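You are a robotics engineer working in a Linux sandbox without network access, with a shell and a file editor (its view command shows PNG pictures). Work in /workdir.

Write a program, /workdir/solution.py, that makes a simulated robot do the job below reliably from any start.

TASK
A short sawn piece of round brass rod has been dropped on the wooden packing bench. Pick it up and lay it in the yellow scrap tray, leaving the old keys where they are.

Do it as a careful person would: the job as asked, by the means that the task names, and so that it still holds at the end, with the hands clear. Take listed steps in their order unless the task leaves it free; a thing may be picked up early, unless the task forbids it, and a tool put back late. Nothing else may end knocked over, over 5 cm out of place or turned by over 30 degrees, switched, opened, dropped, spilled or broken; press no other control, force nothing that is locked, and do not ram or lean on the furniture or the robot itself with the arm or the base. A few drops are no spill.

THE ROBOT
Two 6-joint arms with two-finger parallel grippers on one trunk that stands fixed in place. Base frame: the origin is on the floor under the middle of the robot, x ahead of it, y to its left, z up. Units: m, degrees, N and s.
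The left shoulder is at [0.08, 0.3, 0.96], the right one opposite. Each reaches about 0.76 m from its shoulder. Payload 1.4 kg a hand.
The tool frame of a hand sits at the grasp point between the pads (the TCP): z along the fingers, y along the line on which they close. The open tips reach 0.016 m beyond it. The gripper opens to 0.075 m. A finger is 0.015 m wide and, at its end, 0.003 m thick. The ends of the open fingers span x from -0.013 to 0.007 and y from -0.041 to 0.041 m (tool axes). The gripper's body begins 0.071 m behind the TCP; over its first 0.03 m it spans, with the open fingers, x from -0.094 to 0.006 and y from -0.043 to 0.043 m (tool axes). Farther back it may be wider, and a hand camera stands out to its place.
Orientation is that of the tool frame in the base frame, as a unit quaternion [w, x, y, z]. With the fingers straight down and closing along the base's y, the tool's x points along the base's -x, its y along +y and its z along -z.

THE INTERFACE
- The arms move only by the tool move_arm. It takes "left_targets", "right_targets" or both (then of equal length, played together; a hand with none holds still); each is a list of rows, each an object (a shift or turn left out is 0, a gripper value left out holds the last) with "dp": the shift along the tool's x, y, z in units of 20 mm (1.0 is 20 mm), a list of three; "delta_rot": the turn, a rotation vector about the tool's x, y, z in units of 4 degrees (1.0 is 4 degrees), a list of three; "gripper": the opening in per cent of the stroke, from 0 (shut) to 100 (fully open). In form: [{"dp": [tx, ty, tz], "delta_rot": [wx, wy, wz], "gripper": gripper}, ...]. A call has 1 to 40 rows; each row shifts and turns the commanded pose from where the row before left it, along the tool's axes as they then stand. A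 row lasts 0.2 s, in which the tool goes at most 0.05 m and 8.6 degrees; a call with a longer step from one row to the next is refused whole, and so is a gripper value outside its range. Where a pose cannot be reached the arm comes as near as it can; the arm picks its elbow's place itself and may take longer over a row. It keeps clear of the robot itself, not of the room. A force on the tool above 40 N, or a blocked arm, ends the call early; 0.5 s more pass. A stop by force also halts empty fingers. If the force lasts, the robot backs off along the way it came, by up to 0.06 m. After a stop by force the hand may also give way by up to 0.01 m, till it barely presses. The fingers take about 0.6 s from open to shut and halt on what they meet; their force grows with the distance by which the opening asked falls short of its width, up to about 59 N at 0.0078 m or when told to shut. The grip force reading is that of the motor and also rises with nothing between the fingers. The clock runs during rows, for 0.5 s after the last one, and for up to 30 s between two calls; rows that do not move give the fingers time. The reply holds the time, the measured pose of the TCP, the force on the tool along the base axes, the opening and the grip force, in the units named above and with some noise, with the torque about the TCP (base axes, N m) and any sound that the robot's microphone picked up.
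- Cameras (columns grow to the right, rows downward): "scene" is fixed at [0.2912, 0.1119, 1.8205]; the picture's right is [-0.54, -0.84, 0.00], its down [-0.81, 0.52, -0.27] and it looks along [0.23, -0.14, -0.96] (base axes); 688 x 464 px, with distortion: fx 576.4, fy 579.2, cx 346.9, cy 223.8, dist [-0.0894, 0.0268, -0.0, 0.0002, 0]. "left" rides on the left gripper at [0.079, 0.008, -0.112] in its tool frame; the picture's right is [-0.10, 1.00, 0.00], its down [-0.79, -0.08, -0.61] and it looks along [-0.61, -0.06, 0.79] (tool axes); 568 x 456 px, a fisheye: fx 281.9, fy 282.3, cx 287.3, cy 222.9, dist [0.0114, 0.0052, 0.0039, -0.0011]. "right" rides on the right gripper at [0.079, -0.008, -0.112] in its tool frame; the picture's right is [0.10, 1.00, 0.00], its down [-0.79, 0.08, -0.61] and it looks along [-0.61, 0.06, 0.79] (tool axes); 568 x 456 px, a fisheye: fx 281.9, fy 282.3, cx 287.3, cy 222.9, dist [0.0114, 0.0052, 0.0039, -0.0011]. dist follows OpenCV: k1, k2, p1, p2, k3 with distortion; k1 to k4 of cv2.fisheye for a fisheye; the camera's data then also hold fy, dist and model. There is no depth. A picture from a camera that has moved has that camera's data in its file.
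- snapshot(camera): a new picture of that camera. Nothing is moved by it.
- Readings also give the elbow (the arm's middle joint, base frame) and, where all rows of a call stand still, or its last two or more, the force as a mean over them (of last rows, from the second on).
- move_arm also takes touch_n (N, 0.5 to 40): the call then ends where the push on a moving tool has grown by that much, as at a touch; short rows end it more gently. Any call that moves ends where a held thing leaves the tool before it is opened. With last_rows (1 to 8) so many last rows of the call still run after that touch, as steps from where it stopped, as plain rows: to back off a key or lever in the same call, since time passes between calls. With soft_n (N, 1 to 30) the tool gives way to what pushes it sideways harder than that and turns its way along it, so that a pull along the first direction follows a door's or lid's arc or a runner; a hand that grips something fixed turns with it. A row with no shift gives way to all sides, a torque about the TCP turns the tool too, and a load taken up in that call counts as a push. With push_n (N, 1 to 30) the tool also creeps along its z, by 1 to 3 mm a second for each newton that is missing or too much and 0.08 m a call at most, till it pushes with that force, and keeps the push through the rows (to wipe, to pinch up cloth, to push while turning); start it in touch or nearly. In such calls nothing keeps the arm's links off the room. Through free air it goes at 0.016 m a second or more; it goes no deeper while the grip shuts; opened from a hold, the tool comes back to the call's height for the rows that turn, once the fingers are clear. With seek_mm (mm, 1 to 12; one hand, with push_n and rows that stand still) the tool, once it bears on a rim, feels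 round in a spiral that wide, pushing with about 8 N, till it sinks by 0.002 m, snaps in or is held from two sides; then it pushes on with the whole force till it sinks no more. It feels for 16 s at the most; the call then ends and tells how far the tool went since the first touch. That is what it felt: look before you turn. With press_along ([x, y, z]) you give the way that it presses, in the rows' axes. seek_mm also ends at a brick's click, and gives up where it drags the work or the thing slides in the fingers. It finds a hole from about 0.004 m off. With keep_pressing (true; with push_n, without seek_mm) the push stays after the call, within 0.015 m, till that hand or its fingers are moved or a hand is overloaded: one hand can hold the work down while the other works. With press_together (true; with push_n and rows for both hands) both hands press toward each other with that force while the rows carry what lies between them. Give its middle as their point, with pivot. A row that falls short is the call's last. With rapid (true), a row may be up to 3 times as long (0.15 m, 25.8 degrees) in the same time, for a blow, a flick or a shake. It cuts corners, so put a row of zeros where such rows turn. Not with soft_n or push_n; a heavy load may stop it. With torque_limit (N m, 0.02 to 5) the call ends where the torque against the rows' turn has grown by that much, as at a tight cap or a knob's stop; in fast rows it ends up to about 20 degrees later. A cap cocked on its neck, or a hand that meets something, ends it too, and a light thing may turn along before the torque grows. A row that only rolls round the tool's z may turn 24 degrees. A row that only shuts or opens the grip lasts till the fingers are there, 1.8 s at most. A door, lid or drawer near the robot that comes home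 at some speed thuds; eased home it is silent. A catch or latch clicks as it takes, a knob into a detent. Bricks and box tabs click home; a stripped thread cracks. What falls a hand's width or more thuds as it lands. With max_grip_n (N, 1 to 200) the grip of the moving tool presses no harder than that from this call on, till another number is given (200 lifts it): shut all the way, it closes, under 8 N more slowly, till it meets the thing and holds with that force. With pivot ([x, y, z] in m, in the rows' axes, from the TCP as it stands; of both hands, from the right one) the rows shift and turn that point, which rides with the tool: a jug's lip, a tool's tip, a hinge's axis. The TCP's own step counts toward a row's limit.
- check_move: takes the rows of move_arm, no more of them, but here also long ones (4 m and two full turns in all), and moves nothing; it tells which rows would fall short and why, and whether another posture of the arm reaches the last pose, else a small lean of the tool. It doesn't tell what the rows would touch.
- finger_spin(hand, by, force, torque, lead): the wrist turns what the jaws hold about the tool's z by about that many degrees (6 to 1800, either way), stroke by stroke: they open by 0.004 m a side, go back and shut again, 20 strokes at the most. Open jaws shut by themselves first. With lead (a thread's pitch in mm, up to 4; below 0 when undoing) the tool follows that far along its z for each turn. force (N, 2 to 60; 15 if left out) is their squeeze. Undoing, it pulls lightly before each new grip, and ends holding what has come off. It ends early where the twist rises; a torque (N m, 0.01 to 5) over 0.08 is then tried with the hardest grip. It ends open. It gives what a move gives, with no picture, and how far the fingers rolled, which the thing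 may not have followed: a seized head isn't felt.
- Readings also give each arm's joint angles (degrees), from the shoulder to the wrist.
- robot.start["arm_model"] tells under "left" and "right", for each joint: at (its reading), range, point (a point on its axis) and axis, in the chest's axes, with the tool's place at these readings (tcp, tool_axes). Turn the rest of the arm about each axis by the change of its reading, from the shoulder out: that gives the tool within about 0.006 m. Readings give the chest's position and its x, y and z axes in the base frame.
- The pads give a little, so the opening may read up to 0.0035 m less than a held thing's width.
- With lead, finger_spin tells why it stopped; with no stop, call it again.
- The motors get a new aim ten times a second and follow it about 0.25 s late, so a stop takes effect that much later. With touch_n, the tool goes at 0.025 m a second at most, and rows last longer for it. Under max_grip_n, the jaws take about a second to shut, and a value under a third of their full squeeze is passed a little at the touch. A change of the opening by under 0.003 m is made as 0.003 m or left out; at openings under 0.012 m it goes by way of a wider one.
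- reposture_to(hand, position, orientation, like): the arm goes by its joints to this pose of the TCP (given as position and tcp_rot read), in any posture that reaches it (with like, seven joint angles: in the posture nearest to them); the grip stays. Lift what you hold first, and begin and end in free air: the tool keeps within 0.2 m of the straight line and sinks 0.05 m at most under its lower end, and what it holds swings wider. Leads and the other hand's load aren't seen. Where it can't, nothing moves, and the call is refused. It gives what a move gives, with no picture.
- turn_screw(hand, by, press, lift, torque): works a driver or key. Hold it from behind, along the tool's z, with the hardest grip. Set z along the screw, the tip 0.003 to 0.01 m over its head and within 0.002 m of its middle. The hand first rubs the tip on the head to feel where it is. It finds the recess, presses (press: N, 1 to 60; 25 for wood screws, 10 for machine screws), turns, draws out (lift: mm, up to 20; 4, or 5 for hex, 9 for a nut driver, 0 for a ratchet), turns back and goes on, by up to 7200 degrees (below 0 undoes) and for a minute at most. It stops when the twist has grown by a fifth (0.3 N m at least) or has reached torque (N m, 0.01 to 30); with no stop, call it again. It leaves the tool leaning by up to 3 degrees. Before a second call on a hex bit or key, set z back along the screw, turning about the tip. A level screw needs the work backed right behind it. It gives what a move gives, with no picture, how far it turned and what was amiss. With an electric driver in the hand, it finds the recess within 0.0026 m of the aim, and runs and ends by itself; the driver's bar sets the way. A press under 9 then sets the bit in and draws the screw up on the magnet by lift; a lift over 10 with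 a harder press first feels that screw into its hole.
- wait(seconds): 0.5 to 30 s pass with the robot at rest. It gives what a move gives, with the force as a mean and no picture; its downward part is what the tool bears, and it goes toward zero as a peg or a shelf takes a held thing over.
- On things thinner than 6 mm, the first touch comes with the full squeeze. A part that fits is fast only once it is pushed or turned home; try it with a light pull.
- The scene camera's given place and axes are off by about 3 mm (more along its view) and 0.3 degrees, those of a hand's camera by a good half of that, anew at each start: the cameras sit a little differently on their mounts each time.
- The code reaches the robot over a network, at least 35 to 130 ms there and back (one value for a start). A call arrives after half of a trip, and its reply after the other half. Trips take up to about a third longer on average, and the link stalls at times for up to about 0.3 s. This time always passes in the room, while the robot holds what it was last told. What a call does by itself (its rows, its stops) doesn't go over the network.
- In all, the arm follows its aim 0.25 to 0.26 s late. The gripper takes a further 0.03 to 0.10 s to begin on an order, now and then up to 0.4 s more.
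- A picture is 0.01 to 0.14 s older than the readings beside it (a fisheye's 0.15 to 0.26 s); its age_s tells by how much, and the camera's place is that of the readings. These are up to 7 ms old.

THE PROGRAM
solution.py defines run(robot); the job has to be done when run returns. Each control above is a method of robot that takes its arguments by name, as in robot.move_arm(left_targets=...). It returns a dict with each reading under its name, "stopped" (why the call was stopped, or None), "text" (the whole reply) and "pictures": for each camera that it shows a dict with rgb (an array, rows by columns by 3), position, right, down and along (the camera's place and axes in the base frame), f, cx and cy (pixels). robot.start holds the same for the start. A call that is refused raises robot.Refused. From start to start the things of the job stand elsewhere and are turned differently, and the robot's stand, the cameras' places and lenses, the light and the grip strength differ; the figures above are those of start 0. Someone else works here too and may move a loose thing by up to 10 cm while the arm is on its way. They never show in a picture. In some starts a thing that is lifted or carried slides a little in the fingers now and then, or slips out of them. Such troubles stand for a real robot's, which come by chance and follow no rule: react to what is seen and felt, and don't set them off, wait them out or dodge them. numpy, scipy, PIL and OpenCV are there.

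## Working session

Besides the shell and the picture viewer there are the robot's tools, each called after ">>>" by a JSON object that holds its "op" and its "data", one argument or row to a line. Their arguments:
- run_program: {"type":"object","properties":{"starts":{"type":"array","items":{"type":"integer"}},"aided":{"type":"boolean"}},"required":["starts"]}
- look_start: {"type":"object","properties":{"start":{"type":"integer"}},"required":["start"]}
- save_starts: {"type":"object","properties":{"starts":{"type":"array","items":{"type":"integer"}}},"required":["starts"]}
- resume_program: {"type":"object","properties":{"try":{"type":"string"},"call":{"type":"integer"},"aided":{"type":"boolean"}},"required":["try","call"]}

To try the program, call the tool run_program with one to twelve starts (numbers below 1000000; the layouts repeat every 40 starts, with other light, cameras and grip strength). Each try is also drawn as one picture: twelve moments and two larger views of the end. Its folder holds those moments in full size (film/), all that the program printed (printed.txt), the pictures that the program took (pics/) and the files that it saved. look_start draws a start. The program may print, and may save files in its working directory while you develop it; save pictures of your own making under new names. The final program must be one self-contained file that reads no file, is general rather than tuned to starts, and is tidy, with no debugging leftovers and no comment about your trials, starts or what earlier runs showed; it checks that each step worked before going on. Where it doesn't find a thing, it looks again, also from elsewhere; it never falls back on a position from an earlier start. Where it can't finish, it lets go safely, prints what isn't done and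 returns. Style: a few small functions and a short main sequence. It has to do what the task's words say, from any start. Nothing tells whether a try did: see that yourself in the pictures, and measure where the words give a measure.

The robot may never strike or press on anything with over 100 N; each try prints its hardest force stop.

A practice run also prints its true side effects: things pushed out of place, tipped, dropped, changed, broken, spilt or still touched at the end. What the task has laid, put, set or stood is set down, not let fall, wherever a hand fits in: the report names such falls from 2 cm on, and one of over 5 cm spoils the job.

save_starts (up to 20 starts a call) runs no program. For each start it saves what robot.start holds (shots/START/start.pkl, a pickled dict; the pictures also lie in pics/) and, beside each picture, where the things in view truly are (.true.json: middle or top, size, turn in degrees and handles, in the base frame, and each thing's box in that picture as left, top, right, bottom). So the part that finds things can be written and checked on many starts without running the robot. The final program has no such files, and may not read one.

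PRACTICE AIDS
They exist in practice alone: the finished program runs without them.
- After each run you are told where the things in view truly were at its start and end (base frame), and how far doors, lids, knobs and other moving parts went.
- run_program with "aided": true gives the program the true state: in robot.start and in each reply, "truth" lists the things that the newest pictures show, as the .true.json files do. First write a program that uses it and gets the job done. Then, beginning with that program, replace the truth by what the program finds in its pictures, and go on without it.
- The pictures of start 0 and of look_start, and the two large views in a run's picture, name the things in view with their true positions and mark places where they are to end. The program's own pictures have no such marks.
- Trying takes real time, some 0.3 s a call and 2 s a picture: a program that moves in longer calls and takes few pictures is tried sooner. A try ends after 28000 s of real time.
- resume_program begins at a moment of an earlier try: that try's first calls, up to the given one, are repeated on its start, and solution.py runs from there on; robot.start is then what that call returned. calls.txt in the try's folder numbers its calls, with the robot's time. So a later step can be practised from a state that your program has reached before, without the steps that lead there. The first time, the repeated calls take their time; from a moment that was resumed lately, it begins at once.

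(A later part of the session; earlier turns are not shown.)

>>> {"op": "run_program", "data": {
  "starts": [2000,2001,2002,2003,2004,2005,2006,2007,2008,2009,2010,2011],
  "aided": false
}}

```text
start 2000: the program ran to its end; ended at 77 s after 42 calls; force stops 0; side effects: none; picture: runs/026_start2000/film.png
truly, at the start (base frame, m): plug follower middle [0.733, 0.085, 0.886], turned -45.0 degrees; brass scrap tray top [0.583, -0.079, 0.883], turned 109.0 degrees; brass scrap tray middle [0.583, -0.079, 0.895], turned 109.0 degrees; shop rag middle [0.652, -0.451, 0.881], its own corners [[0.5, -0.335, 0.881], [0.533, -0.593, 0.881], [0.794, -0.563, 0.881], [0.762, -0.306, 0.883]], 100% lying open; polishing cloth middle [0.6, 0.551, 0.881], its own corners [[0.448, 0.627, 0.881], [0.449, 0.623, 0.883], [0.749, 0.623, 0.883], [0.749, 0.624, 0.881]], 52% lying open; old key middle [0.77, -0.249, 0.881], turned -76.0 degrees; old key middle [0.82, -0.229, 0.881], turned -65.0 degrees
truly, at the end (base frame, m): plug follower middle [0.6, -0.076, 0.889], turned -80.0 degrees; brass scrap tray top [0.582, -0.079, 0.883], turned 109.0 degrees; brass scrap tray middle [0.582, -0.079, 0.895], turned 109.0 degrees; shop rag middle [0.652, -0.451, 0.881], its own corners [[0.5, -0.335, 0.881], [0.533, -0.593, 0.881], [0.794, -0.563, 0.881], [0.762, -0.306, 0.883]], 100% lying open; polishing cloth middle [0.6, 0.551, 0.881], its own corners [[0.448, 0.627, 0.881], [0.449, 0.623, 0.883], [0.749, 0.623, 0.883], [0.749, 0.624, 0.881]], 52% lying open
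Done: the rod lies in the yellow tray.

start 2001: the program ran to its end; ended at 145 s after 79 calls; force stops 0; side effects: none; picture: runs/026_start2001/film.png
truly, at the start (base frame, m): plug follower middle [0.516, 0.151, 0.886], turned 31.0 degrees; brass scrap tray top [0.627, -0.089, 0.883], turned 96.0 degrees; shop rag middle [0.652, -0.451, 0.881], its own corners [[0.5, -0.335, 0.881], [0.533, -0.593, 0.881], [0.794, -0.563, 0.881], [0.762, -0.306, 0.883]], 100% lying open; brass scrap tray middle [0.627, -0.089, 0.895], turned 96.0 degrees; polishing cloth middle [0.6, 0.551, 0.881], its own corners [[0.448, 0.627, 0.881], [0.449, 0.623, 0.883], [0.749, 0.623, 0.883], [0.749, 0.624, 0.881]], 52% lying open; old key middle [0.77, -0.249, 0.881], turned -76.0 degrees; old key middle [0.82, -0.229, 0.881], turned -65.0 degrees; old key middle [0.832, 0.331, 0.881], turned -100.0 degrees
truly, at the end (base frame, m): plug follower middle [0.652, -0.087, 0.889], turned 95.0 degrees; brass scrap tray top [0.62, -0.09, 0.883], turned 95.0 degrees; shop rag middle [0.652, -0.451, 0.881], its own corners [[0.5, -0.335, 0.881], [0.533, -0.593, 0.881], [0.794, -0.563, 0.881], [0.762, -0.306, 0.883]], 100% lying open; brass scrap tray middle [0.62, -0.09, 0.895], turned 95.0 degrees; polishing cloth middle [0.6, 0.551, 0.881], its own corners [[0.448, 0.627, 0.881], [0.449, 0.623, 0.883], [0.749, 0.623, 0.883], [0.749, 0.624, 0.881]], 52% lying open
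Setback: the right hand missed the rod or caught something else with it.
Setback: a move of the left arm ended early (stopped in row 6 (left hand): the held thing left the tool; the commanded pose is now the measured one).
Done: the rod lies in the yellow tray.

start 2002: the program ran to its end; ended at 102 s after 56 calls; force stops 0; side effects: none; picture: runs/026_start2002/film.png
truly, at the start (base frame, m): plug follower middle [0.59, 0.301, 0.886], turned -145.0 degrees; brass scrap tray top [0.519, -0.092, 0.883], turned -109.0 degrees; brass scrap tray middle [0.519, -0.092, 0.895], turned -109.0 degrees; shop rag middle [0.652, -0.401, 0.881], its own corners [[0.5, -0.285, 0.881], [0.533, -0.543, 0.881], [0.794, -0.513, 0.881], [0.762, -0.256, 0.883]], 100% lying open; polishing cloth middle [0.6, 0.601, 0.881], its own corners [[0.448, 0.677, 0.881], [0.449, 0.673, 0.883], [0.749, 0.673, 0.883], [0.749, 0.674, 0.881]], 52% lying open; old key middle [0.77, -0.199, 0.881], turned -76.0 degrees; old key middle [0.795, 0.381, 0.881], turned -100.0 degrees; old key middle [0.82, -0.179, 0.881], turned -65.0 degrees
truly, at the end (base frame, m): plug follower middle [0.528, -0.1, 0.889], turned 83.0 degrees; brass scrap tray top [0.518, -0.092, 0.883], turned -109.0 degrees; brass scrap tray middle [0.518, -0.092, 0.895], turned -109.0 degrees; shop rag middle [0.652, -0.401, 0.881], its own corners [[0.5, -0.285, 0.881], [0.533, -0.543, 0.881], [0.794, -0.513, 0.881], [0.762, -0.256, 0.883]], 100% lying open; polishing cloth middle [0.6, 0.601, 0.881], its own corners [[0.448, 0.677, 0.881], [0.449, 0.673, 0.883], [0.749, 0.673, 0.883], [0.749, 0.674, 0.881]], 52% lying open
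Setback: a move of the left arm ended early (stopped in row 6 (left hand): the held thing left the tool; the commanded pose is now the measured one).
Setback: a move of the left arm ended early (stopped in row 9 (left hand): the held thing left the tool; the commanded pose is now the measured one).
Done: the rod lies in the yellow tray.

start 2003: the program ran to its end; ended at 115 s after 65 calls; force stops 0; side effects: none; picture: runs/026_start2003/film.png
truly, at the start (base frame, m): plug follower middle [0.592, 0.004, 0.886], turned -57.0 degrees; brass scrap tray top [0.664, -0.133, 0.883], turned -23.0 degrees; brass scrap tray middle [0.664, -0.133, 0.895], turned -23.0 degrees; polishing cloth middle [0.65, 0.501, 0.881], its own corners [[0.498, 0.577, 0.881], [0.499, 0.573, 0.883], [0.799, 0.573, 0.883], [0.799, 0.574, 0.881]], 52% lying open; shop rag middle [0.702, -0.501, 0.881], its own corners [[0.55, -0.385, 0.881], [0.583, -0.643, 0.881], [0.844, -0.613, 0.881], [0.812, -0.356, 0.883]], 100% lying open; old key middle [0.82, -0.299, 0.881], turned -76.0 degrees; old key middle [0.82, 0.213, 0.881], turned -100.0 degrees
truly, at the end (base frame, m): plug follower middle [0.664, -0.116, 0.889], turned -22.0 degrees; brass scrap tray top [0.666, -0.135, 0.883], turned -23.0 degrees; brass scrap tray middle [0.666, -0.135, 0.895], turned -23.0 degrees; polishing cloth middle [0.65, 0.501, 0.881], its own corners [[0.498, 0.577, 0.881], [0.499, 0.573, 0.883], [0.799, 0.573, 0.883], [0.799, 0.574, 0.881]], 52% lying open; shop rag middle [0.702, -0.501, 0.881], its own corners [[0.55, -0.385, 0.881], [0.583, -0.643, 0.881], [0.844, -0.613, 0.881], [0.812, -0.356, 0.883]], 100% lying open
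Setback: the right hand missed the rod or caught something else with it.
Done: the rod lies in the yellow tray.

start 2004: the program ran to its end; ended at 48 s after 28 calls; force stops 0; side effects: none; picture: runs/026_start2004/film.png
truly, at the start (base frame, m): plug follower middle [0.507, 0.232, 0.886], turned -54.0 degrees; brass scrap tray top [0.562, 0.062, 0.883], turned 165.0 degrees; shop rag middle [0.652, -0.401, 0.881], its own corners [[0.5, -0.285, 0.881], [0.533, -0.543, 0.881], [0.794, -0.513, 0.881], [0.762, -0.256, 0.883]], 100% lying open; brass scrap tray middle [0.562, 0.062, 0.895], turned 165.0 degrees; old key middle [0.707, 0.381, 0.881], turned -100.0 degrees; polishing cloth middle [0.6, 0.601, 0.881], its own corners [[0.448, 0.677, 0.881], [0.449, 0.673, 0.883], [0.749, 0.673, 0.883], [0.749, 0.674, 0.881]], 52% lying open; old key middle [0.757, 0.401, 0.881], turned -108.0 degrees; old key middle [0.77, -0.199, 0.881], turned -76.0 degrees; old key middle [0.82, -0.179, 0.881], turned -65.0 degrees
truly, at the end (base frame, m): plug follower middle [0.57, 0.067, 0.889], turned -5.0 degrees; brass scrap tray top [0.562, 0.062, 0.883], turned 165.0 degrees; brass scrap tray middle [0.562, 0.062, 0.895], turned 165.0 degrees; shop rag middle [0.652, -0.401, 0.881], its own corners [[0.5, -0.285, 0.881], [0.533, -0.543, 0.881], [0.794, -0.513, 0.881], [0.762, -0.256, 0.883]], 100% lying open; old key middle [0.707, 0.381, 0.881], turned -100.0 degrees; polishing cloth middle [0.6, 0.601, 0.881], its own corners [[0.448, 0.677, 0.881], [0.449, 0.673, 0.883], [0.749, 0.673, 0.883], [0.749, 0.674, 0.881]], 52% lying open
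Done: the rod lies in the yellow tray.

start 2005: the program ran to its end; ended at 248 s after 118 calls; force stops 0; side effects: none; picture: runs/026_start2005/film.png
truly, at the start (base frame, m): plug follower middle [0.81, 0.083, 0.886], turned 157.0 degrees; brass scrap tray top [0.692, -0.193, 0.883], turned 87.0 degrees; brass scrap tray middle [0.692, -0.193, 0.895], turned 87.0 degrees; polishing cloth middle [0.65, 0.501, 0.881], its own corners [[0.498, 0.577, 0.881], [0.499, 0.573, 0.883], [0.799, 0.573, 0.883], [0.799, 0.574, 0.881]], 52% lying open; shop rag middle [0.702, -0.501, 0.881], its own corners [[0.55, -0.385, 0.881], [0.583, -0.643, 0.881], [0.844, -0.613, 0.881], [0.812, -0.356, 0.883]], 100% lying open; old key middle [0.82, -0.299, 0.881], turned -76.0 degrees
truly, at the end (base frame, m): plug follower middle [0.716, -0.195, 0.889], turned -101.0 degrees; brass scrap tray top [0.691, -0.193, 0.883], turned 86.0 degrees; brass scrap tray middle [0.691, -0.193, 0.895], turned 86.0 degrees; polishing cloth middle [0.65, 0.501, 0.881], its own corners [[0.498, 0.577, 0.881], [0.499, 0.573, 0.883], [0.799, 0.573, 0.883], [0.799, 0.574, 0.881]], 52% lying open; shop rag middle [0.702, -0.501, 0.881], its own corners [[0.55, -0.385, 0.881], [0.583, -0.643, 0.881], [0.844, -0.613, 0.881], [0.812, -0.356, 0.883]], 100% lying open
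Setback: a move of the right arm ended early (stopped in row 9 (right hand): the held thing left the tool; the commanded pose is now the measured one).
Done: the rod lies in the yellow tray.

start 2006: the program ran to its end; ended at 50 s after 27 calls; force stops 0; side effects: none; picture: runs/026_start2006/film.png
truly, at the start (base frame, m): plug follower middle [0.529, 0.04, 0.886], turned -46.0 degrees; brass scrap tray top [0.545, -0.192, 0.883], turned 83.0 degrees; brass scrap tray middle [0.545, -0.192, 0.895], turned 83.0 degrees; polishing cloth middle [0.6, 0.501, 0.881], its own corners [[0.448, 0.577, 0.881], [0.449, 0.573, 0.883], [0.749, 0.573, 0.883], [0.749, 0.574, 0.881]], 52% lying open; shop rag middle [0.652, -0.501, 0.881], its own corners [[0.5, -0.385, 0.881], [0.533, -0.643, 0.881], [0.794, -0.613, 0.881], [0.762, -0.356, 0.883]], 100% lying open; old key middle [0.77, -0.299, 0.881], turned -76.0 degrees; old key middle [0.77, 0.222, 0.881], turned -100.0 degrees; old key middle [0.82, -0.279, 0.881], turned -65.0 degrees; old key middle [0.82, 0.242, 0.881], turned -108.0 degrees
truly, at the end (base frame, m): plug follower middle [0.554, -0.208, 0.889], turned 73.0 degrees; brass scrap tray top [0.545, -0.192, 0.883], turned 83.0 degrees; brass scrap tray middle [0.545, -0.192, 0.895], turned 83.0 degrees; polishing cloth middle [0.6, 0.501, 0.881], its own corners [[0.448, 0.577, 0.881], [0.449, 0.573, 0.883], [0.749, 0.573, 0.883], [0.749, 0.574, 0.881]], 52% lying open; shop rag middle [0.652, -0.501, 0.881], its own corners [[0.5, -0.385, 0.881], [0.533, -0.643, 0.881], [0.794, -0.613, 0.881], [0.762, -0.356, 0.883]], 100% lying open
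Done: the rod lies in the yellow tray.

start 2007: the program ran to its end; ended at 51 s after 28 calls; force stops 0; side effects: none; picture: runs/026_start2007/film.png
truly, at the start (base frame, m): plug follower middle [0.701, 0.157, 0.886], turned 156.0 degrees; brass scrap tray top [0.62, -0.082, 0.883], turned -42.0 degrees; shop rag middle [0.652, -0.451, 0.881], its own corners [[0.5, -0.335, 0.881], [0.533, -0.593, 0.881], [0.794, -0.563, 0.881], [0.762, -0.306, 0.883]], 100% lying open; brass scrap tray middle [0.62, -0.082, 0.895], turned -42.0 degrees; polishing cloth middle [0.6, 0.551, 0.881], its own corners [[0.448, 0.627, 0.881], [0.449, 0.623, 0.883], [0.749, 0.623, 0.883], [0.749, 0.624, 0.881]], 52% lying open; old key middle [0.77, -0.249, 0.881], turned -76.0 degrees; old key middle [0.82, -0.229, 0.881], turned -65.0 degrees; old key middle [0.83, 0.331, 0.881], turned -100.0 degrees
truly, at the end (base frame, m): plug follower middle [0.61, -0.094, 0.889], turned 128.0 degrees; brass scrap tray top [0.62, -0.083, 0.883], turned -42.0 degrees; shop rag middle [0.652, -0.451, 0.881], its own corners [[0.5, -0.335, 0.881], [0.533, -0.593, 0.881], [0.794, -0.563, 0.881], [0.762, -0.306, 0.883]], 100% lying open; brass scrap tray middle [0.62, -0.083, 0.895], turned -42.0 degrees; polishing cloth middle [0.6, 0.551, 0.881], its own corners [[0.448, 0.627, 0.881], [0.449, 0.623, 0.883], [0.749, 0.623, 0.883], [0.749, 0.624, 0.881]], 52% lying open
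Done: the rod lies in the yellow tray.

start 2008: the program ran to its end; ended at 76 s after 40 calls; force stops 0; side effects: none; picture: runs/026_start2008/film.png
truly, at the start (base frame, m): plug follower middle [0.625, 0.103, 0.886], turned -170.0 degrees; brass scrap tray top [0.591, -0.023, 0.883], turned -97.0 degrees; polishing cloth middle [0.6, 0.501, 0.881], its own corners [[0.448, 0.577, 0.881], [0.449, 0.573, 0.883], [0.749, 0.573, 0.883], [0.749, 0.574, 0.881]], 52% lying open; shop rag middle [0.652, -0.501, 0.881], its own corners [[0.5, -0.385, 0.881], [0.533, -0.643, 0.881], [0.794, -0.613, 0.881], [0.762, -0.356, 0.883]], 100% lying open; brass scrap tray middle [0.591, -0.023, 0.895], turned -97.0 degrees; old key middle [0.77, -0.299, 0.881], turned -76.0 degrees; old key middle [0.82, -0.279, 0.881], turned -65.0 degrees; old key middle [0.818, 0.281, 0.881], turned -100.0 degrees
truly, at the end (base frame, m): plug follower middle [0.631, -0.02, 0.889], turned 83.0 degrees; brass scrap tray top [0.6, -0.03, 0.883], turned -96.0 degrees; polishing cloth middle [0.6, 0.501, 0.881], its own corners [[0.448, 0.577, 0.881], [0.449, 0.573, 0.883], [0.749, 0.573, 0.883], [0.749, 0.574, 0.881]], 52% lying open; shop rag middle [0.652, -0.501, 0.881], its own corners [[0.5, -0.385, 0.881], [0.533, -0.643, 0.881], [0.794, -0.613, 0.881], [0.762, -0.356, 0.883]], 100% lying open; brass scrap tray middle [0.6, -0.03, 0.895], turned -96.0 degrees
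Setback: a move of the left arm ended early (stopped in row 6 (left hand): the held thing left the tool; the commanded pose is now the measured one).
Done: the rod lies in the yellow tray.

start 2009: the program ran to its end; ended at 89 s after 49 calls; force stops 0; side effects: none; picture: runs/026_start2009/film.png
truly, at the start (base frame, m): plug follower middle [0.67, 0.088, 0.886], turned 70.0 degrees; brass scrap tray top [0.543, -0.031, 0.883], turned -134.0 degrees; shop rag middle [0.652, -0.451, 0.881], its own corners [[0.5, -0.335, 0.881], [0.533, -0.593, 0.881], [0.794, -0.563, 0.881], [0.762, -0.306, 0.883]], 100% lying open; brass scrap tray middle [0.543, -0.031, 0.895], turned -134.0 degrees; polishing cloth middle [0.6, 0.551, 0.881], its own corners [[0.448, 0.627, 0.881], [0.449, 0.623, 0.883], [0.749, 0.623, 0.883], [0.749, 0.624, 0.881]], 52% lying open; old key middle [0.77, 0.29, 0.881], turned -100.0 degrees; old key middle [0.77, -0.249, 0.881], turned -76.0 degrees; old key middle [0.82, 0.31, 0.881], turned -108.0 degrees; old key middle [0.82, -0.229, 0.881], turned -65.0 degrees
truly, at the end (base frame, m): plug follower middle [0.563, -0.009, 0.889], turned -140.0 degrees; brass scrap tray top [0.543, -0.03, 0.883], turned -134.0 degrees; brass scrap tray middle [0.543, -0.03, 0.895], turned -134.0 degrees; shop rag middle [0.652, -0.451, 0.881], its own corners [[0.5, -0.335, 0.881], [0.533, -0.593, 0.881], [0.794, -0.563, 0.881], [0.762, -0.306, 0.883]], 100% lying open; polishing cloth middle [0.6, 0.551, 0.881], its own corners [[0.448, 0.627, 0.881], [0.449, 0.623, 0.883], [0.749, 0.623, 0.883], [0.749, 0.624, 0.881]], 52% lying open
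Setback: the rod is no longer where it was.
Done: the rod lies in the yellow tray.

start 2010: the program ran to its end; ended at 84 s after 50 calls; force stops 0; side effects: none; picture: runs/026_start2010/film.png
truly, at the start (base frame, m): plug follower middle [0.586, 0.167, 0.886], turned -170.0 degrees; brass scrap tray top [0.554, -0.116, 0.883], turned -144.0 degrees; brass scrap tray middle [0.554, -0.116, 0.895], turned -144.0 degrees; polishing cloth middle [0.6, 0.501, 0.881], its own corners [[0.448, 0.577, 0.881], [0.449, 0.573, 0.883], [0.749, 0.573, 0.883], [0.749, 0.574, 0.881]], 52% lying open; shop rag middle [0.652, -0.501, 0.881], its own corners [[0.5, -0.385, 0.881], [0.533, -0.643, 0.881], [0.794, -0.613, 0.881], [0.762, -0.356, 0.883]], 100% lying open; old key middle [0.77, -0.299, 0.881], turned -76.0 degrees; old key middle [0.77, 0.366, 0.881], turned -100.0 degrees; old key middle [0.82, -0.279, 0.881], turned -65.0 degrees; old key middle [0.82, 0.386, 0.881], turned -108.0 degrees
truly, at the end (base frame, m): plug follower middle [0.563, -0.121, 0.889], turned -146.0 degrees; brass scrap tray top [0.554, -0.116, 0.883], turned -144.0 degrees; brass scrap tray middle [0.554, -0.116, 0.895], turned -144.0 degrees; polishing cloth middle [0.6, 0.501, 0.881], its own corners [[0.448, 0.577, 0.881], [0.449, 0.573, 0.883], [0.749, 0.573, 0.883], [0.749, 0.574, 0.881]], 52% lying open; shop rag middle [0.652, -0.501, 0.881], its own corners [[0.5, -0.385, 0.881], [0.533, -0.643, 0.881], [0.794, -0.613, 0.881], [0.762, -0.356, 0.883]], 100% lying open
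Done: the rod lies in the yellow tray.

start 2011: the program ran to its end; ended at 51 s after 28 calls; force stops 0; side effects: none; picture: runs/026_start2011/film.png
truly, at the start (base frame, m): plug follower middle [0.518, 0.107, 0.886], turned 148.0 degrees; brass scrap tray top [0.574, -0.144, 0.883], turned 152.0 degrees; brass scrap tray middle [0.574, -0.144, 0.895], turned 152.0 degrees; shop rag middle [0.652, -0.451, 0.881], its own corners [[0.5, -0.335, 0.881], [0.533, -0.593, 0.881], [0.794, -0.563, 0.881], [0.762, -0.306, 0.883]], 100% lying open; old key middle [0.707, 0.331, 0.881], turned -100.0 degrees; polishing cloth middle [0.6, 0.551, 0.881], its own corners [[0.448, 0.627, 0.881], [0.449, 0.623, 0.883], [0.749, 0.623, 0.883], [0.749, 0.624, 0.881]], 52% lying open; old key middle [0.757, 0.351, 0.881], turned -108.0 degrees; old key middle [0.77, -0.249, 0.881], turned -76.0 degrees; old key middle [0.82, -0.229, 0.881], turned -65.0 degrees
truly, at the end (base frame, m): plug follower middle [0.582, -0.142, 0.889], turned 151.0 degrees; brass scrap tray top [0.575, -0.144, 0.883], turned 152.0 degrees; brass scrap tray middle [0.575, -0.144, 0.895], turned 152.0 degrees; shop rag middle [0.652, -0.451, 0.881], its own corners [[0.5, -0.335, 0.881], [0.533, -0.593, 0.881], [0.794, -0.563, 0.881], [0.762, -0.306, 0.883]], 100% lying open; polishing cloth middle [0.6, 0.551, 0.881], its own corners [[0.448, 0.627, 0.881], [0.449, 0.623, 0.883], [0.749, 0.623, 0.883], [0.749, 0.624, 0.881]], 52% lying open; old key middle [0.707, 0.331, 0.881], turned -100.0 degrees
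Done: the rod lies in the yellow tray.
```

View /workdir/runs/026_start2001/film.png

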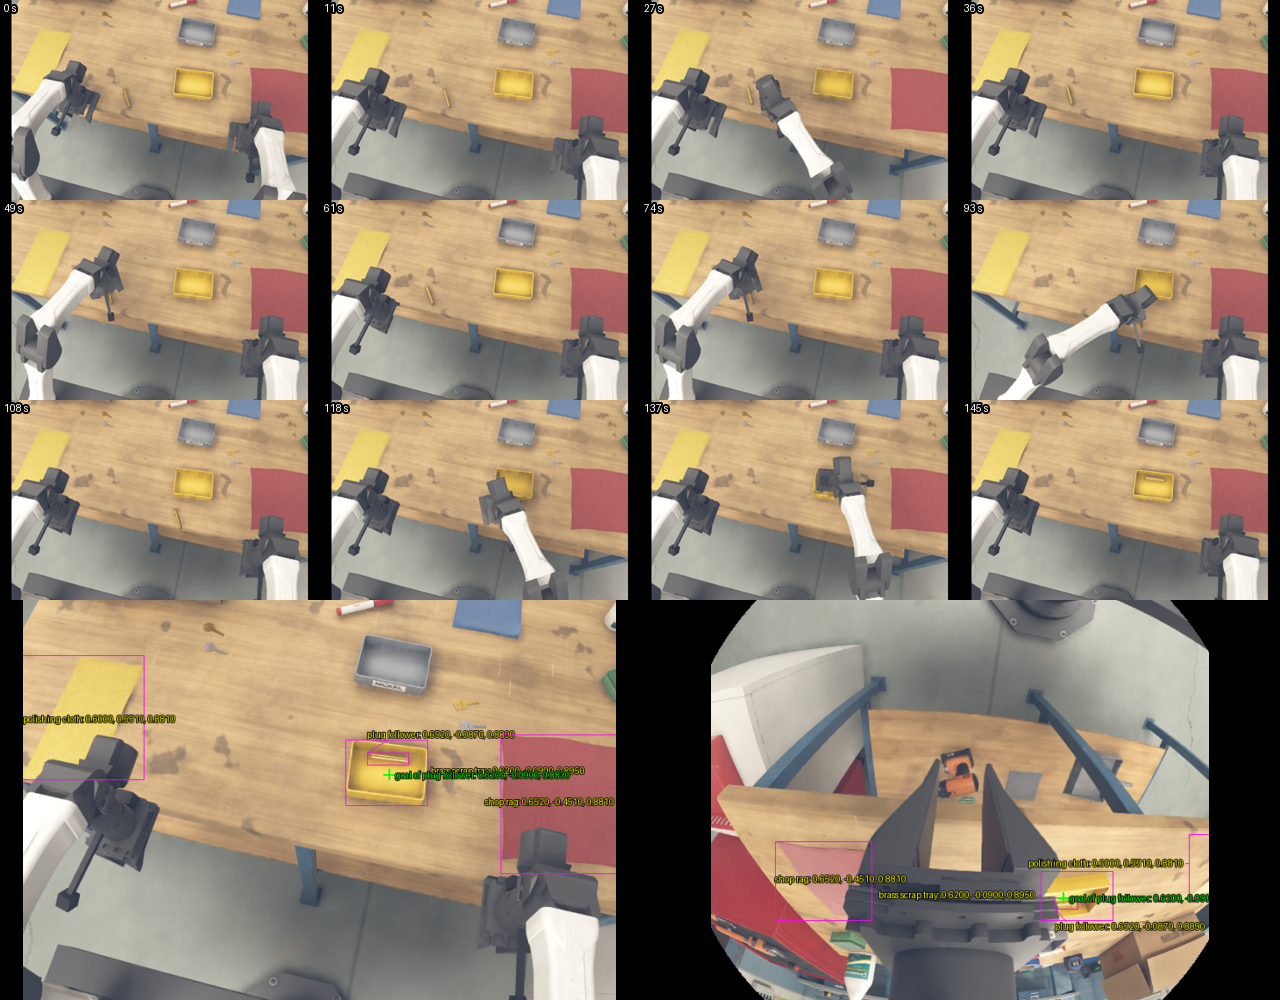

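>>> {"op": "run_program", "data": {
  "starts": [2012,2013,2014,2015,2016,2017,2018,2019,2020,2021,2022,2023],
  "aided": false
}}

```text
start 2012: the program ran to its end; ended at 50 s after 27 calls; force stops 0; side effects: none; picture: runs/027_start2012/film.png
truly, at the start (base frame, m): plug follower middle [0.635, 0.178, 0.886], turned -20.0 degrees; brass scrap tray top [0.521, 0.054, 0.883], turned -104.0 degrees; brass scrap tray middle [0.521, 0.054, 0.895], turned -104.0 degrees; shop rag middle [0.652, -0.451, 0.881], its own corners [[0.5, -0.335, 0.881], [0.533, -0.593, 0.881], [0.794, -0.563, 0.881], [0.762, -0.306, 0.883]], 100% lying open; polishing cloth middle [0.6, 0.551, 0.881], its own corners [[0.448, 0.627, 0.881], [0.449, 0.623, 0.883], [0.749, 0.623, 0.883], [0.749, 0.624, 0.881]], 52% lying open; old key middle [0.717, 0.331, 0.881], turned -100.0 degrees; old key middle [0.767, 0.351, 0.881], turned -108.0 degrees; old key middle [0.77, -0.249, 0.881], turned -76.0 degrees; old key middle [0.82, -0.229, 0.881], turned -65.0 degrees
truly, at the end (base frame, m): plug follower middle [0.54, 0.062, 0.889], turned -114.0 degrees; brass scrap tray top [0.518, 0.055, 0.883], turned -104.0 degrees; brass scrap tray middle [0.518, 0.055, 0.895], turned -104.0 degrees; shop rag middle [0.652, -0.451, 0.881], its own corners [[0.5, -0.335, 0.881], [0.533, -0.593, 0.881], [0.794, -0.563, 0.881], [0.762, -0.306, 0.883]], 100% lying open; polishing cloth middle [0.6, 0.551, 0.881], its own corners [[0.448, 0.627, 0.881], [0.449, 0.623, 0.883], [0.749, 0.623, 0.883], [0.749, 0.624, 0.881]], 52% lying open; old key middle [0.717, 0.331, 0.881], turned -100.0 degrees
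Done: the rod lies in the yellow tray.

start 2013: the program ran to its end; ended at 264 s after 153 calls; force stops 0; side effects: plug follower on the floor; picture: runs/027_start2013/film.png
truly, at the start (base frame, m): plug follower middle [0.743, 0.163, 0.886], turned -169.0 degrees; brass scrap tray top [0.646, -0.083, 0.883], turned -16.0 degrees; shop rag middle [0.702, -0.401, 0.881], its own corners [[0.55, -0.285, 0.881], [0.583, -0.543, 0.881], [0.844, -0.513, 0.881], [0.812, -0.256, 0.883]], 100% lying open; brass scrap tray middle [0.646, -0.083, 0.895], turned -16.0 degrees; polishing cloth middle [0.65, 0.601, 0.881], its own corners [[0.498, 0.677, 0.881], [0.499, 0.673, 0.883], [0.799, 0.673, 0.883], [0.799, 0.674, 0.881]], 52% lying open; old key middle [0.82, -0.199, 0.881], turned -76.0 degrees
truly, at the end (base frame, m): plug follower middle [0.158, -0.502, 0.006], turned -56.0 degrees; brass scrap tray top [0.646, -0.083, 0.883], turned -16.0 degrees; brass scrap tray middle [0.646, -0.083, 0.895], turned -16.0 degrees; shop rag middle [0.702, -0.401, 0.881], its own corners [[0.55, -0.285, 0.881], [0.583, -0.543, 0.881], [0.844, -0.513, 0.881], [0.812, -0.256, 0.883]], 100% lying open
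Setback: a move of the right arm ended early (stopped in row 10 (right hand): the held thing left the tool; the commanded pose is now the measured one).
Setback: the rod is no longer where it was.
Setback: the left hand missed the rod or caught something else with it.
Setback: the rod is no longer where it was.
Setback: the left hand missed the rod or caught something else with it.
Giving up: the rod is nowhere to be seen.
Not done: the rod has not been seen lying in the yellow tray.

start 2014: the program ran to its end; ended at 97 s after 50 calls; force stops 0; side effects: none; picture: runs/027_start2014/film.png
truly, at the start (base frame, m): plug follower middle [0.614, 0.21, 0.886], turned -151.0 degrees; brass scrap tray top [0.648, -0.063, 0.883], turned 87.0 degrees; shop rag middle [0.652, -0.401, 0.881], its own corners [[0.5, -0.285, 0.881], [0.533, -0.543, 0.881], [0.794, -0.513, 0.881], [0.762, -0.256, 0.883]], 100% lying open; brass scrap tray middle [0.648, -0.063, 0.895], turned 87.0 degrees; polishing cloth middle [0.6, 0.601, 0.881], its own corners [[0.448, 0.677, 0.881], [0.449, 0.673, 0.883], [0.749, 0.673, 0.883], [0.749, 0.674, 0.881]], 52% lying open; old key middle [0.77, -0.199, 0.881], turned -76.0 degrees; old key middle [0.82, -0.179, 0.881], turned -65.0 degrees
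truly, at the end (base frame, m): plug follower middle [0.624, -0.051, 0.889], turned -126.0 degrees; brass scrap tray top [0.647, -0.063, 0.883], turned 87.0 degrees; shop rag middle [0.652, -0.401, 0.881], its own corners [[0.5, -0.285, 0.881], [0.533, -0.543, 0.881], [0.794, -0.513, 0.881], [0.762, -0.256, 0.883]], 100% lying open; brass scrap tray middle [0.647, -0.063, 0.895], turned 87.0 degrees; polishing cloth middle [0.6, 0.601, 0.881], its own corners [[0.448, 0.677, 0.881], [0.449, 0.673, 0.883], [0.749, 0.673, 0.883], [0.749, 0.674, 0.881]], 52% lying open
Setback: the rod is no longer where it was.
Setback: a move of the right arm ended early (stopped in row 14 (right hand): the held thing left the tool; the commanded pose is now the measured one).
Done: the rod lies in the yellow tray.

start 2015: the program ran to its end; ended at 103 s after 54 calls; force stops 0; side effects: none; picture: runs/027_start2015/film.png
truly, at the start (base frame, m): plug follower middle [0.645, 0.218, 0.886], turned 121.0 degrees; brass scrap tray top [0.653, -0.055, 0.883], turned -62.0 degrees; shop rag middle [0.652, -0.451, 0.881], its own corners [[0.5, -0.335, 0.881], [0.533, -0.593, 0.881], [0.794, -0.563, 0.881], [0.762, -0.306, 0.883]], 100% lying open; polishing cloth middle [0.6, 0.551, 0.881], its own corners [[0.448, 0.627, 0.881], [0.449, 0.623, 0.883], [0.749, 0.623, 0.883], [0.749, 0.624, 0.881]], 52% lying open; brass scrap tray middle [0.653, -0.055, 0.895], turned -62.0 degrees; old key middle [0.77, -0.249, 0.881], turned -76.0 degrees; old key middle [0.805, 0.331, 0.881], turned -100.0 degrees; old key middle [0.82, -0.229, 0.881], turned -65.0 degrees
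truly, at the end (base frame, m): plug follower middle [0.673, -0.054, 0.889], turned 75.0 degrees; brass scrap tray top [0.654, -0.056, 0.883], turned -62.0 degrees; shop rag middle [0.652, -0.451, 0.881], its own corners [[0.5, -0.335, 0.881], [0.533, -0.593, 0.881], [0.794, -0.563, 0.881], [0.762, -0.306, 0.883]], 100% lying open; polishing cloth middle [0.6, 0.551, 0.881], its own corners [[0.448, 0.627, 0.881], [0.449, 0.623, 0.883], [0.749, 0.623, 0.883], [0.749, 0.624, 0.881]], 52% lying open; brass scrap tray middle [0.654, -0.056, 0.895], turned -62.0 degrees
Setback: a move of the left arm ended early (stopped in row 5 (left hand): the held thing left the tool; the commanded pose is now the measured one).
Setback: the left hand missed the rod or caught something else with it.
Done: the rod lies in the yellow tray.

start 2016: the program ran to its end; ended at 48 s after 27 calls; force stops 0; side effects: none; picture: runs/027_start2016/film.png
truly, at the start (base frame, m): plug follower middle [0.49, 0.07, 0.886], turned -9.0 degrees; brass scrap tray top [0.569, -0.168, 0.883], turned 116.0 degrees; brass scrap tray middle [0.569, -0.168, 0.895], turned 116.0 degrees; polishing cloth middle [0.6, 0.501, 0.881], its own corners [[0.448, 0.577, 0.881], [0.449, 0.573, 0.883], [0.749, 0.573, 0.883], [0.749, 0.574, 0.881]], 52% lying open; shop rag middle [0.652, -0.501, 0.881], its own corners [[0.5, -0.385, 0.881], [0.533, -0.643, 0.881], [0.794, -0.613, 0.881], [0.762, -0.356, 0.883]], 100% lying open; old key middle [0.77, -0.299, 0.881], turned -76.0 degrees; old key middle [0.77, 0.334, 0.881], turned -100.0 degrees; old key middle [0.82, -0.279, 0.881], turned -65.0 degrees; old key middle [0.82, 0.354, 0.881], turned -108.0 degrees
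truly, at the end (base frame, m): plug follower middle [0.58, -0.165, 0.889], turned -72.0 degrees; brass scrap tray top [0.57, -0.169, 0.883], turned 116.0 degrees; brass scrap tray middle [0.57, -0.169, 0.895], turned 116.0 degrees; polishing cloth middle [0.6, 0.501, 0.881], its own corners [[0.448, 0.577, 0.881], [0.449, 0.573, 0.883], [0.749, 0.573, 0.883], [0.749, 0.574, 0.881]], 52% lying open; shop rag middle [0.652, -0.501, 0.881], its own corners [[0.5, -0.385, 0.881], [0.533, -0.643, 0.881], [0.794, -0.613, 0.881], [0.762, -0.356, 0.883]], 100% lying open
Done: the rod lies in the yellow tray.

start 2017: the program ran to its end; ended at 48 s after 27 calls; force stops 0; side effects: none; picture: runs/027_start2017/film.png
truly, at the start (base frame, m): plug follower middle [0.693, 0.179, 0.886], turned 101.0 degrees; brass scrap tray top [0.578, -0.006, 0.883], turned -38.0 degrees; shop rag middle [0.652, -0.451, 0.881], its own corners [[0.5, -0.335, 0.881], [0.533, -0.593, 0.881], [0.794, -0.563, 0.881], [0.762, -0.306, 0.883]], 100% lying open; polishing cloth middle [0.6, 0.551, 0.881], its own corners [[0.448, 0.627, 0.881], [0.449, 0.623, 0.883], [0.749, 0.623, 0.883], [0.749, 0.624, 0.881]], 52% lying open; old key middle [0.738, 0.331, 0.881], turned -100.0 degrees; brass scrap tray middle [0.578, -0.006, 0.895], turned -38.0 degrees; old key middle [0.77, -0.249, 0.881], turned -76.0 degrees; old key middle [0.788, 0.351, 0.881], turned -108.0 degrees; old key middle [0.82, -0.229, 0.881], turned -65.0 degrees
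truly, at the end (base frame, m): plug follower middle [0.589, -0.011, 0.889], turned 134.0 degrees; brass scrap tray top [0.579, -0.007, 0.883], turned -38.0 degrees; shop rag middle [0.652, -0.451, 0.881], its own corners [[0.5, -0.335, 0.881], [0.533, -0.593, 0.881], [0.794, -0.563, 0.881], [0.762, -0.306, 0.883]], 100% lying open; polishing cloth middle [0.6, 0.551, 0.881], its own corners [[0.448, 0.627, 0.881], [0.449, 0.623, 0.883], [0.749, 0.623, 0.883], [0.749, 0.624, 0.881]], 52% lying open; brass scrap tray middle [0.579, -0.007, 0.895], turned -38.0 degrees; old key middle [0.738, 0.331, 0.881], turned -100.0 degrees
Done: the rod lies in the yellow tray.

start 2018: the program ran to its end; ended at 116 s after 63 calls; force stops 0; side effects: none; picture: runs/027_start2018/film.png
truly, at the start (base frame, m): plug follower middle [0.654, 0.113, 0.886], turned -159.0 degrees; brass scrap tray top [0.651, -0.093, 0.883], turned 116.0 degrees; shop rag middle [0.652, -0.451, 0.881], its own corners [[0.5, -0.335, 0.881], [0.533, -0.593, 0.881], [0.794, -0.563, 0.881], [0.762, -0.306, 0.883]], 100% lying open; polishing cloth middle [0.6, 0.551, 0.881], its own corners [[0.448, 0.627, 0.881], [0.449, 0.623, 0.883], [0.749, 0.623, 0.883], [0.749, 0.624, 0.881]], 52% lying open; brass scrap tray middle [0.651, -0.093, 0.895], turned 116.0 degrees; old key middle [0.77, -0.249, 0.881], turned -76.0 degrees; old key middle [0.82, -0.229, 0.881], turned -65.0 degrees
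truly, at the end (base frame, m): plug follower middle [0.67, -0.08, 0.889], turned 129.0 degrees; brass scrap tray top [0.653, -0.094, 0.883], turned 116.0 degrees; shop rag middle [0.652, -0.451, 0.881], its own corners [[0.5, -0.335, 0.881], [0.533, -0.593, 0.881], [0.794, -0.563, 0.881], [0.762, -0.306, 0.883]], 100% lying open; polishing cloth middle [0.6, 0.551, 0.881], its own corners [[0.448, 0.627, 0.881], [0.449, 0.623, 0.883], [0.749, 0.623, 0.883], [0.749, 0.624, 0.881]], 52% lying open; brass scrap tray middle [0.653, -0.094, 0.895], turned 116.0 degrees
Setback: a move of the left arm ended early (stopped in row 6 (left hand): the held thing left the tool; the commanded pose is now the measured one).
Done: the rod lies in the yellow tray.

start 2019: the program ran to its end; ended at 50 s after 27 calls; force stops 0; side effects: none; picture: runs/027_start2019/film.png
truly, at the start (base frame, m): plug follower middle [0.518, 0.089, 0.886], turned 92.0 degrees; brass scrap tray top [0.644, -0.008, 0.883], turned -145.0 degrees; shop rag middle [0.652, -0.451, 0.881], its own corners [[0.5, -0.335, 0.881], [0.533, -0.593, 0.881], [0.794, -0.563, 0.881], [0.762, -0.306, 0.883]], 100% lying open; old key middle [0.711, 0.331, 0.881], turned -100.0 degrees; polishing cloth middle [0.6, 0.551, 0.881], its own corners [[0.448, 0.627, 0.881], [0.449, 0.623, 0.883], [0.749, 0.623, 0.883], [0.749, 0.624, 0.881]], 52% lying open; old key middle [0.761, 0.351, 0.881], turned -108.0 degrees; old key middle [0.77, -0.249, 0.881], turned -76.0 degrees; brass scrap tray middle [0.644, -0.008, 0.895], turned -145.0 degrees; old key middle [0.82, -0.229, 0.881], turned -65.0 degrees
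truly, at the end (base frame, m): plug follower middle [0.658, -0.005, 0.889], turned 38.0 degrees; brass scrap tray top [0.648, -0.006, 0.883], turned -145.0 degrees; shop rag middle [0.652, -0.451, 0.881], its own corners [[0.5, -0.335, 0.881], [0.533, -0.593, 0.881], [0.794, -0.563, 0.881], [0.762, -0.306, 0.883]], 100% lying open; polishing cloth middle [0.6, 0.551, 0.881], its own corners [[0.448, 0.627, 0.881], [0.449, 0.623, 0.883], [0.749, 0.623, 0.883], [0.749, 0.624, 0.881]], 52% lying open; old key middle [0.711, 0.331, 0.881], turned -100.0 degrees
Done: the rod lies in the yellow tray.

start 2020: the program ran to its end; ended at 52 s after 27 calls; force stops 0; side effects: none; picture: runs/027_start2020/film.png
truly, at the start (base frame, m): plug follower middle [0.486, 0.156, 0.886], turned -128.0 degrees; brass scrap tray top [0.521, 0.011, 0.883], turned -119.0 degrees; shop rag middle [0.652, -0.401, 0.881], its own corners [[0.5, -0.285, 0.881], [0.533, -0.543, 0.881], [0.794, -0.513, 0.881], [0.762, -0.256, 0.883]], 100% lying open; brass scrap tray middle [0.521, 0.011, 0.895], turned -119.0 degrees; polishing cloth middle [0.6, 0.601, 0.881], its own corners [[0.448, 0.677, 0.881], [0.449, 0.673, 0.883], [0.749, 0.673, 0.883], [0.749, 0.674, 0.881]], 52% lying open; old key middle [0.77, 0.338, 0.881], turned -100.0 degrees; old key middle [0.77, -0.199, 0.881], turned -76.0 degrees; old key middle [0.82, 0.358, 0.881], turned -108.0 degrees; old key middle [0.82, -0.179, 0.881], turned -65.0 degrees
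truly, at the end (base frame, m): plug follower middle [0.532, 0.021, 0.889], turned 70.0 degrees; brass scrap tray top [0.518, 0.012, 0.883], turned -120.0 degrees; shop rag middle [0.652, -0.401, 0.881], its own corners [[0.5, -0.285, 0.881], [0.533, -0.543, 0.881], [0.794, -0.513, 0.881], [0.762, -0.256, 0.883]], 100% lying open; brass scrap tray middle [0.518, 0.012, 0.895], turned -120.0 degrees; polishing cloth middle [0.6, 0.601, 0.881], its own corners [[0.448, 0.677, 0.881], [0.449, 0.673, 0.883], [0.749, 0.673, 0.883], [0.749, 0.674, 0.881]], 52% lying open
Done: the rod lies in the yellow tray.

start 2021: the program ran to its end; ended at 51 s after 27 calls; force stops 0; side effects: none; picture: runs/027_start2021/film.png
truly, at the start (base frame, m): plug follower middle [0.469, 0.593, 0.886], turned -97.0 degrees; brass scrap tray top [0.431, 0.337, 0.883], turned -75.0 degrees; polishing cloth middle [0.035, 0.814, 0.881], its own corners [[-0.127, 0.76, 0.881], [-0.123, 0.757, 0.883], [0.089, 0.97, 0.883], [0.089, 0.971, 0.881]], 52% lying open; brass scrap tray middle [0.431, 0.337, 0.895], turned -75.0 degrees; old key middle [0.357, 0.825, 0.881], turned -55.0 degrees; old key middle [0.379, 0.875, 0.881], turned -63.0 degrees
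truly, at the end (base frame, m): plug follower middle [0.434, 0.335, 0.889], turned 129.0 degrees; brass scrap tray top [0.432, 0.339, 0.883], turned -75.0 degrees; polishing cloth middle [0.035, 0.814, 0.881], its own corners [[-0.127, 0.76, 0.881], [-0.123, 0.757, 0.883], [0.089, 0.97, 0.883], [0.089, 0.971, 0.881]], 52% lying open; brass scrap tray middle [0.432, 0.339, 0.895], turned -75.0 degrees; old key middle [0.357, 0.825, 0.881], turned -55.0 degrees; old key middle [0.379, 0.875, 0.881], turned -63.0 degrees
Done: the rod lies in the yellow tray.

start 2022: the program ran to its end; ended at 49 s after 27 calls; force stops 0; side effects: none; picture: runs/027_start2022/film.png
truly, at the start (base frame, m): plug follower middle [0.494, 0.076, 0.886], turned -69.0 degrees; brass scrap tray top [0.567, -0.063, 0.883], turned 78.0 degrees; brass scrap tray middle [0.567, -0.063, 0.895], turned 78.0 degrees; shop rag middle [0.652, -0.451, 0.881], its own corners [[0.5, -0.335, 0.881], [0.533, -0.593, 0.881], [0.794, -0.563, 0.881], [0.762, -0.306, 0.883]], 100% lying open; polishing cloth middle [0.6, 0.551, 0.881], its own corners [[0.448, 0.627, 0.881], [0.449, 0.623, 0.883], [0.749, 0.623, 0.883], [0.749, 0.624, 0.881]], 52% lying open; old key middle [0.77, -0.249, 0.881], turned -76.0 degrees; old key middle [0.77, 0.252, 0.881], turned -100.0 degrees; old key middle [0.82, 0.272, 0.881], turned -108.0 degrees; old key middle [0.82, -0.229, 0.881], turned -65.0 degrees
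truly, at the end (base frame, m): plug follower middle [0.568, -0.055, 0.889], turned -113.0 degrees; brass scrap tray top [0.568, -0.063, 0.883], turned 78.0 degrees; brass scrap tray middle [0.568, -0.063, 0.895], turned 78.0 degrees; shop rag middle [0.652, -0.451, 0.881], its own corners [[0.5, -0.335, 0.881], [0.533, -0.593, 0.881], [0.794, -0.563, 0.881], [0.762, -0.306, 0.883]], 100% lying open; polishing cloth middle [0.6, 0.551, 0.881], its own corners [[0.448, 0.627, 0.881], [0.449, 0.623, 0.883], [0.749, 0.623, 0.883], [0.749, 0.624, 0.881]], 52% lying open
Done: the rod lies in the yellow tray.

start 2023: the program ran to its end; ended at 51 s after 28 calls; force stops 0; side effects: none; picture: runs/027_start2023/film.png
truly, at the start (base frame, m): plug follower middle [0.645, 0.305, 0.886], turned -81.0 degrees; brass scrap tray top [0.569, 0.014, 0.883], turned -120.0 degrees; shop rag middle [0.652, -0.401, 0.881], its own corners [[0.5, -0.285, 0.881], [0.533, -0.543, 0.881], [0.794, -0.513, 0.881], [0.762, -0.256, 0.883]], 100% lying open; brass scrap tray middle [0.569, 0.014, 0.895], turned -120.0 degrees; polishing cloth middle [0.6, 0.601, 0.881], its own corners [[0.448, 0.677, 0.881], [0.449, 0.673, 0.883], [0.749, 0.673, 0.883], [0.749, 0.674, 0.881]], 52% lying open; old key middle [0.77, -0.199, 0.881], turned -76.0 degrees; old key middle [0.822, 0.381, 0.881], turned -100.0 degrees; old key middle [0.82, -0.179, 0.881], turned -65.0 degrees
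truly, at the end (base frame, m): plug follower middle [0.6, 0.003, 0.889], turned 63.0 degrees; brass scrap tray top [0.569, 0.014, 0.883], turned -120.0 degrees; shop rag middle [0.652, -0.401, 0.881], its own corners [[0.5, -0.285, 0.881], [0.533, -0.543, 0.881], [0.794, -0.513, 0.881], [0.762, -0.256, 0.883]], 100% lying open; brass scrap tray middle [0.569, 0.014, 0.895], turned -120.0 degrees; polishing cloth middle [0.6, 0.601, 0.881], its own corners [[0.448, 0.677, 0.881], [0.449, 0.673, 0.883], [0.749, 0.673, 0.883], [0.749, 0.674, 0.881]], 52% lying open
Done: the rod lies in the yellow tray.
```

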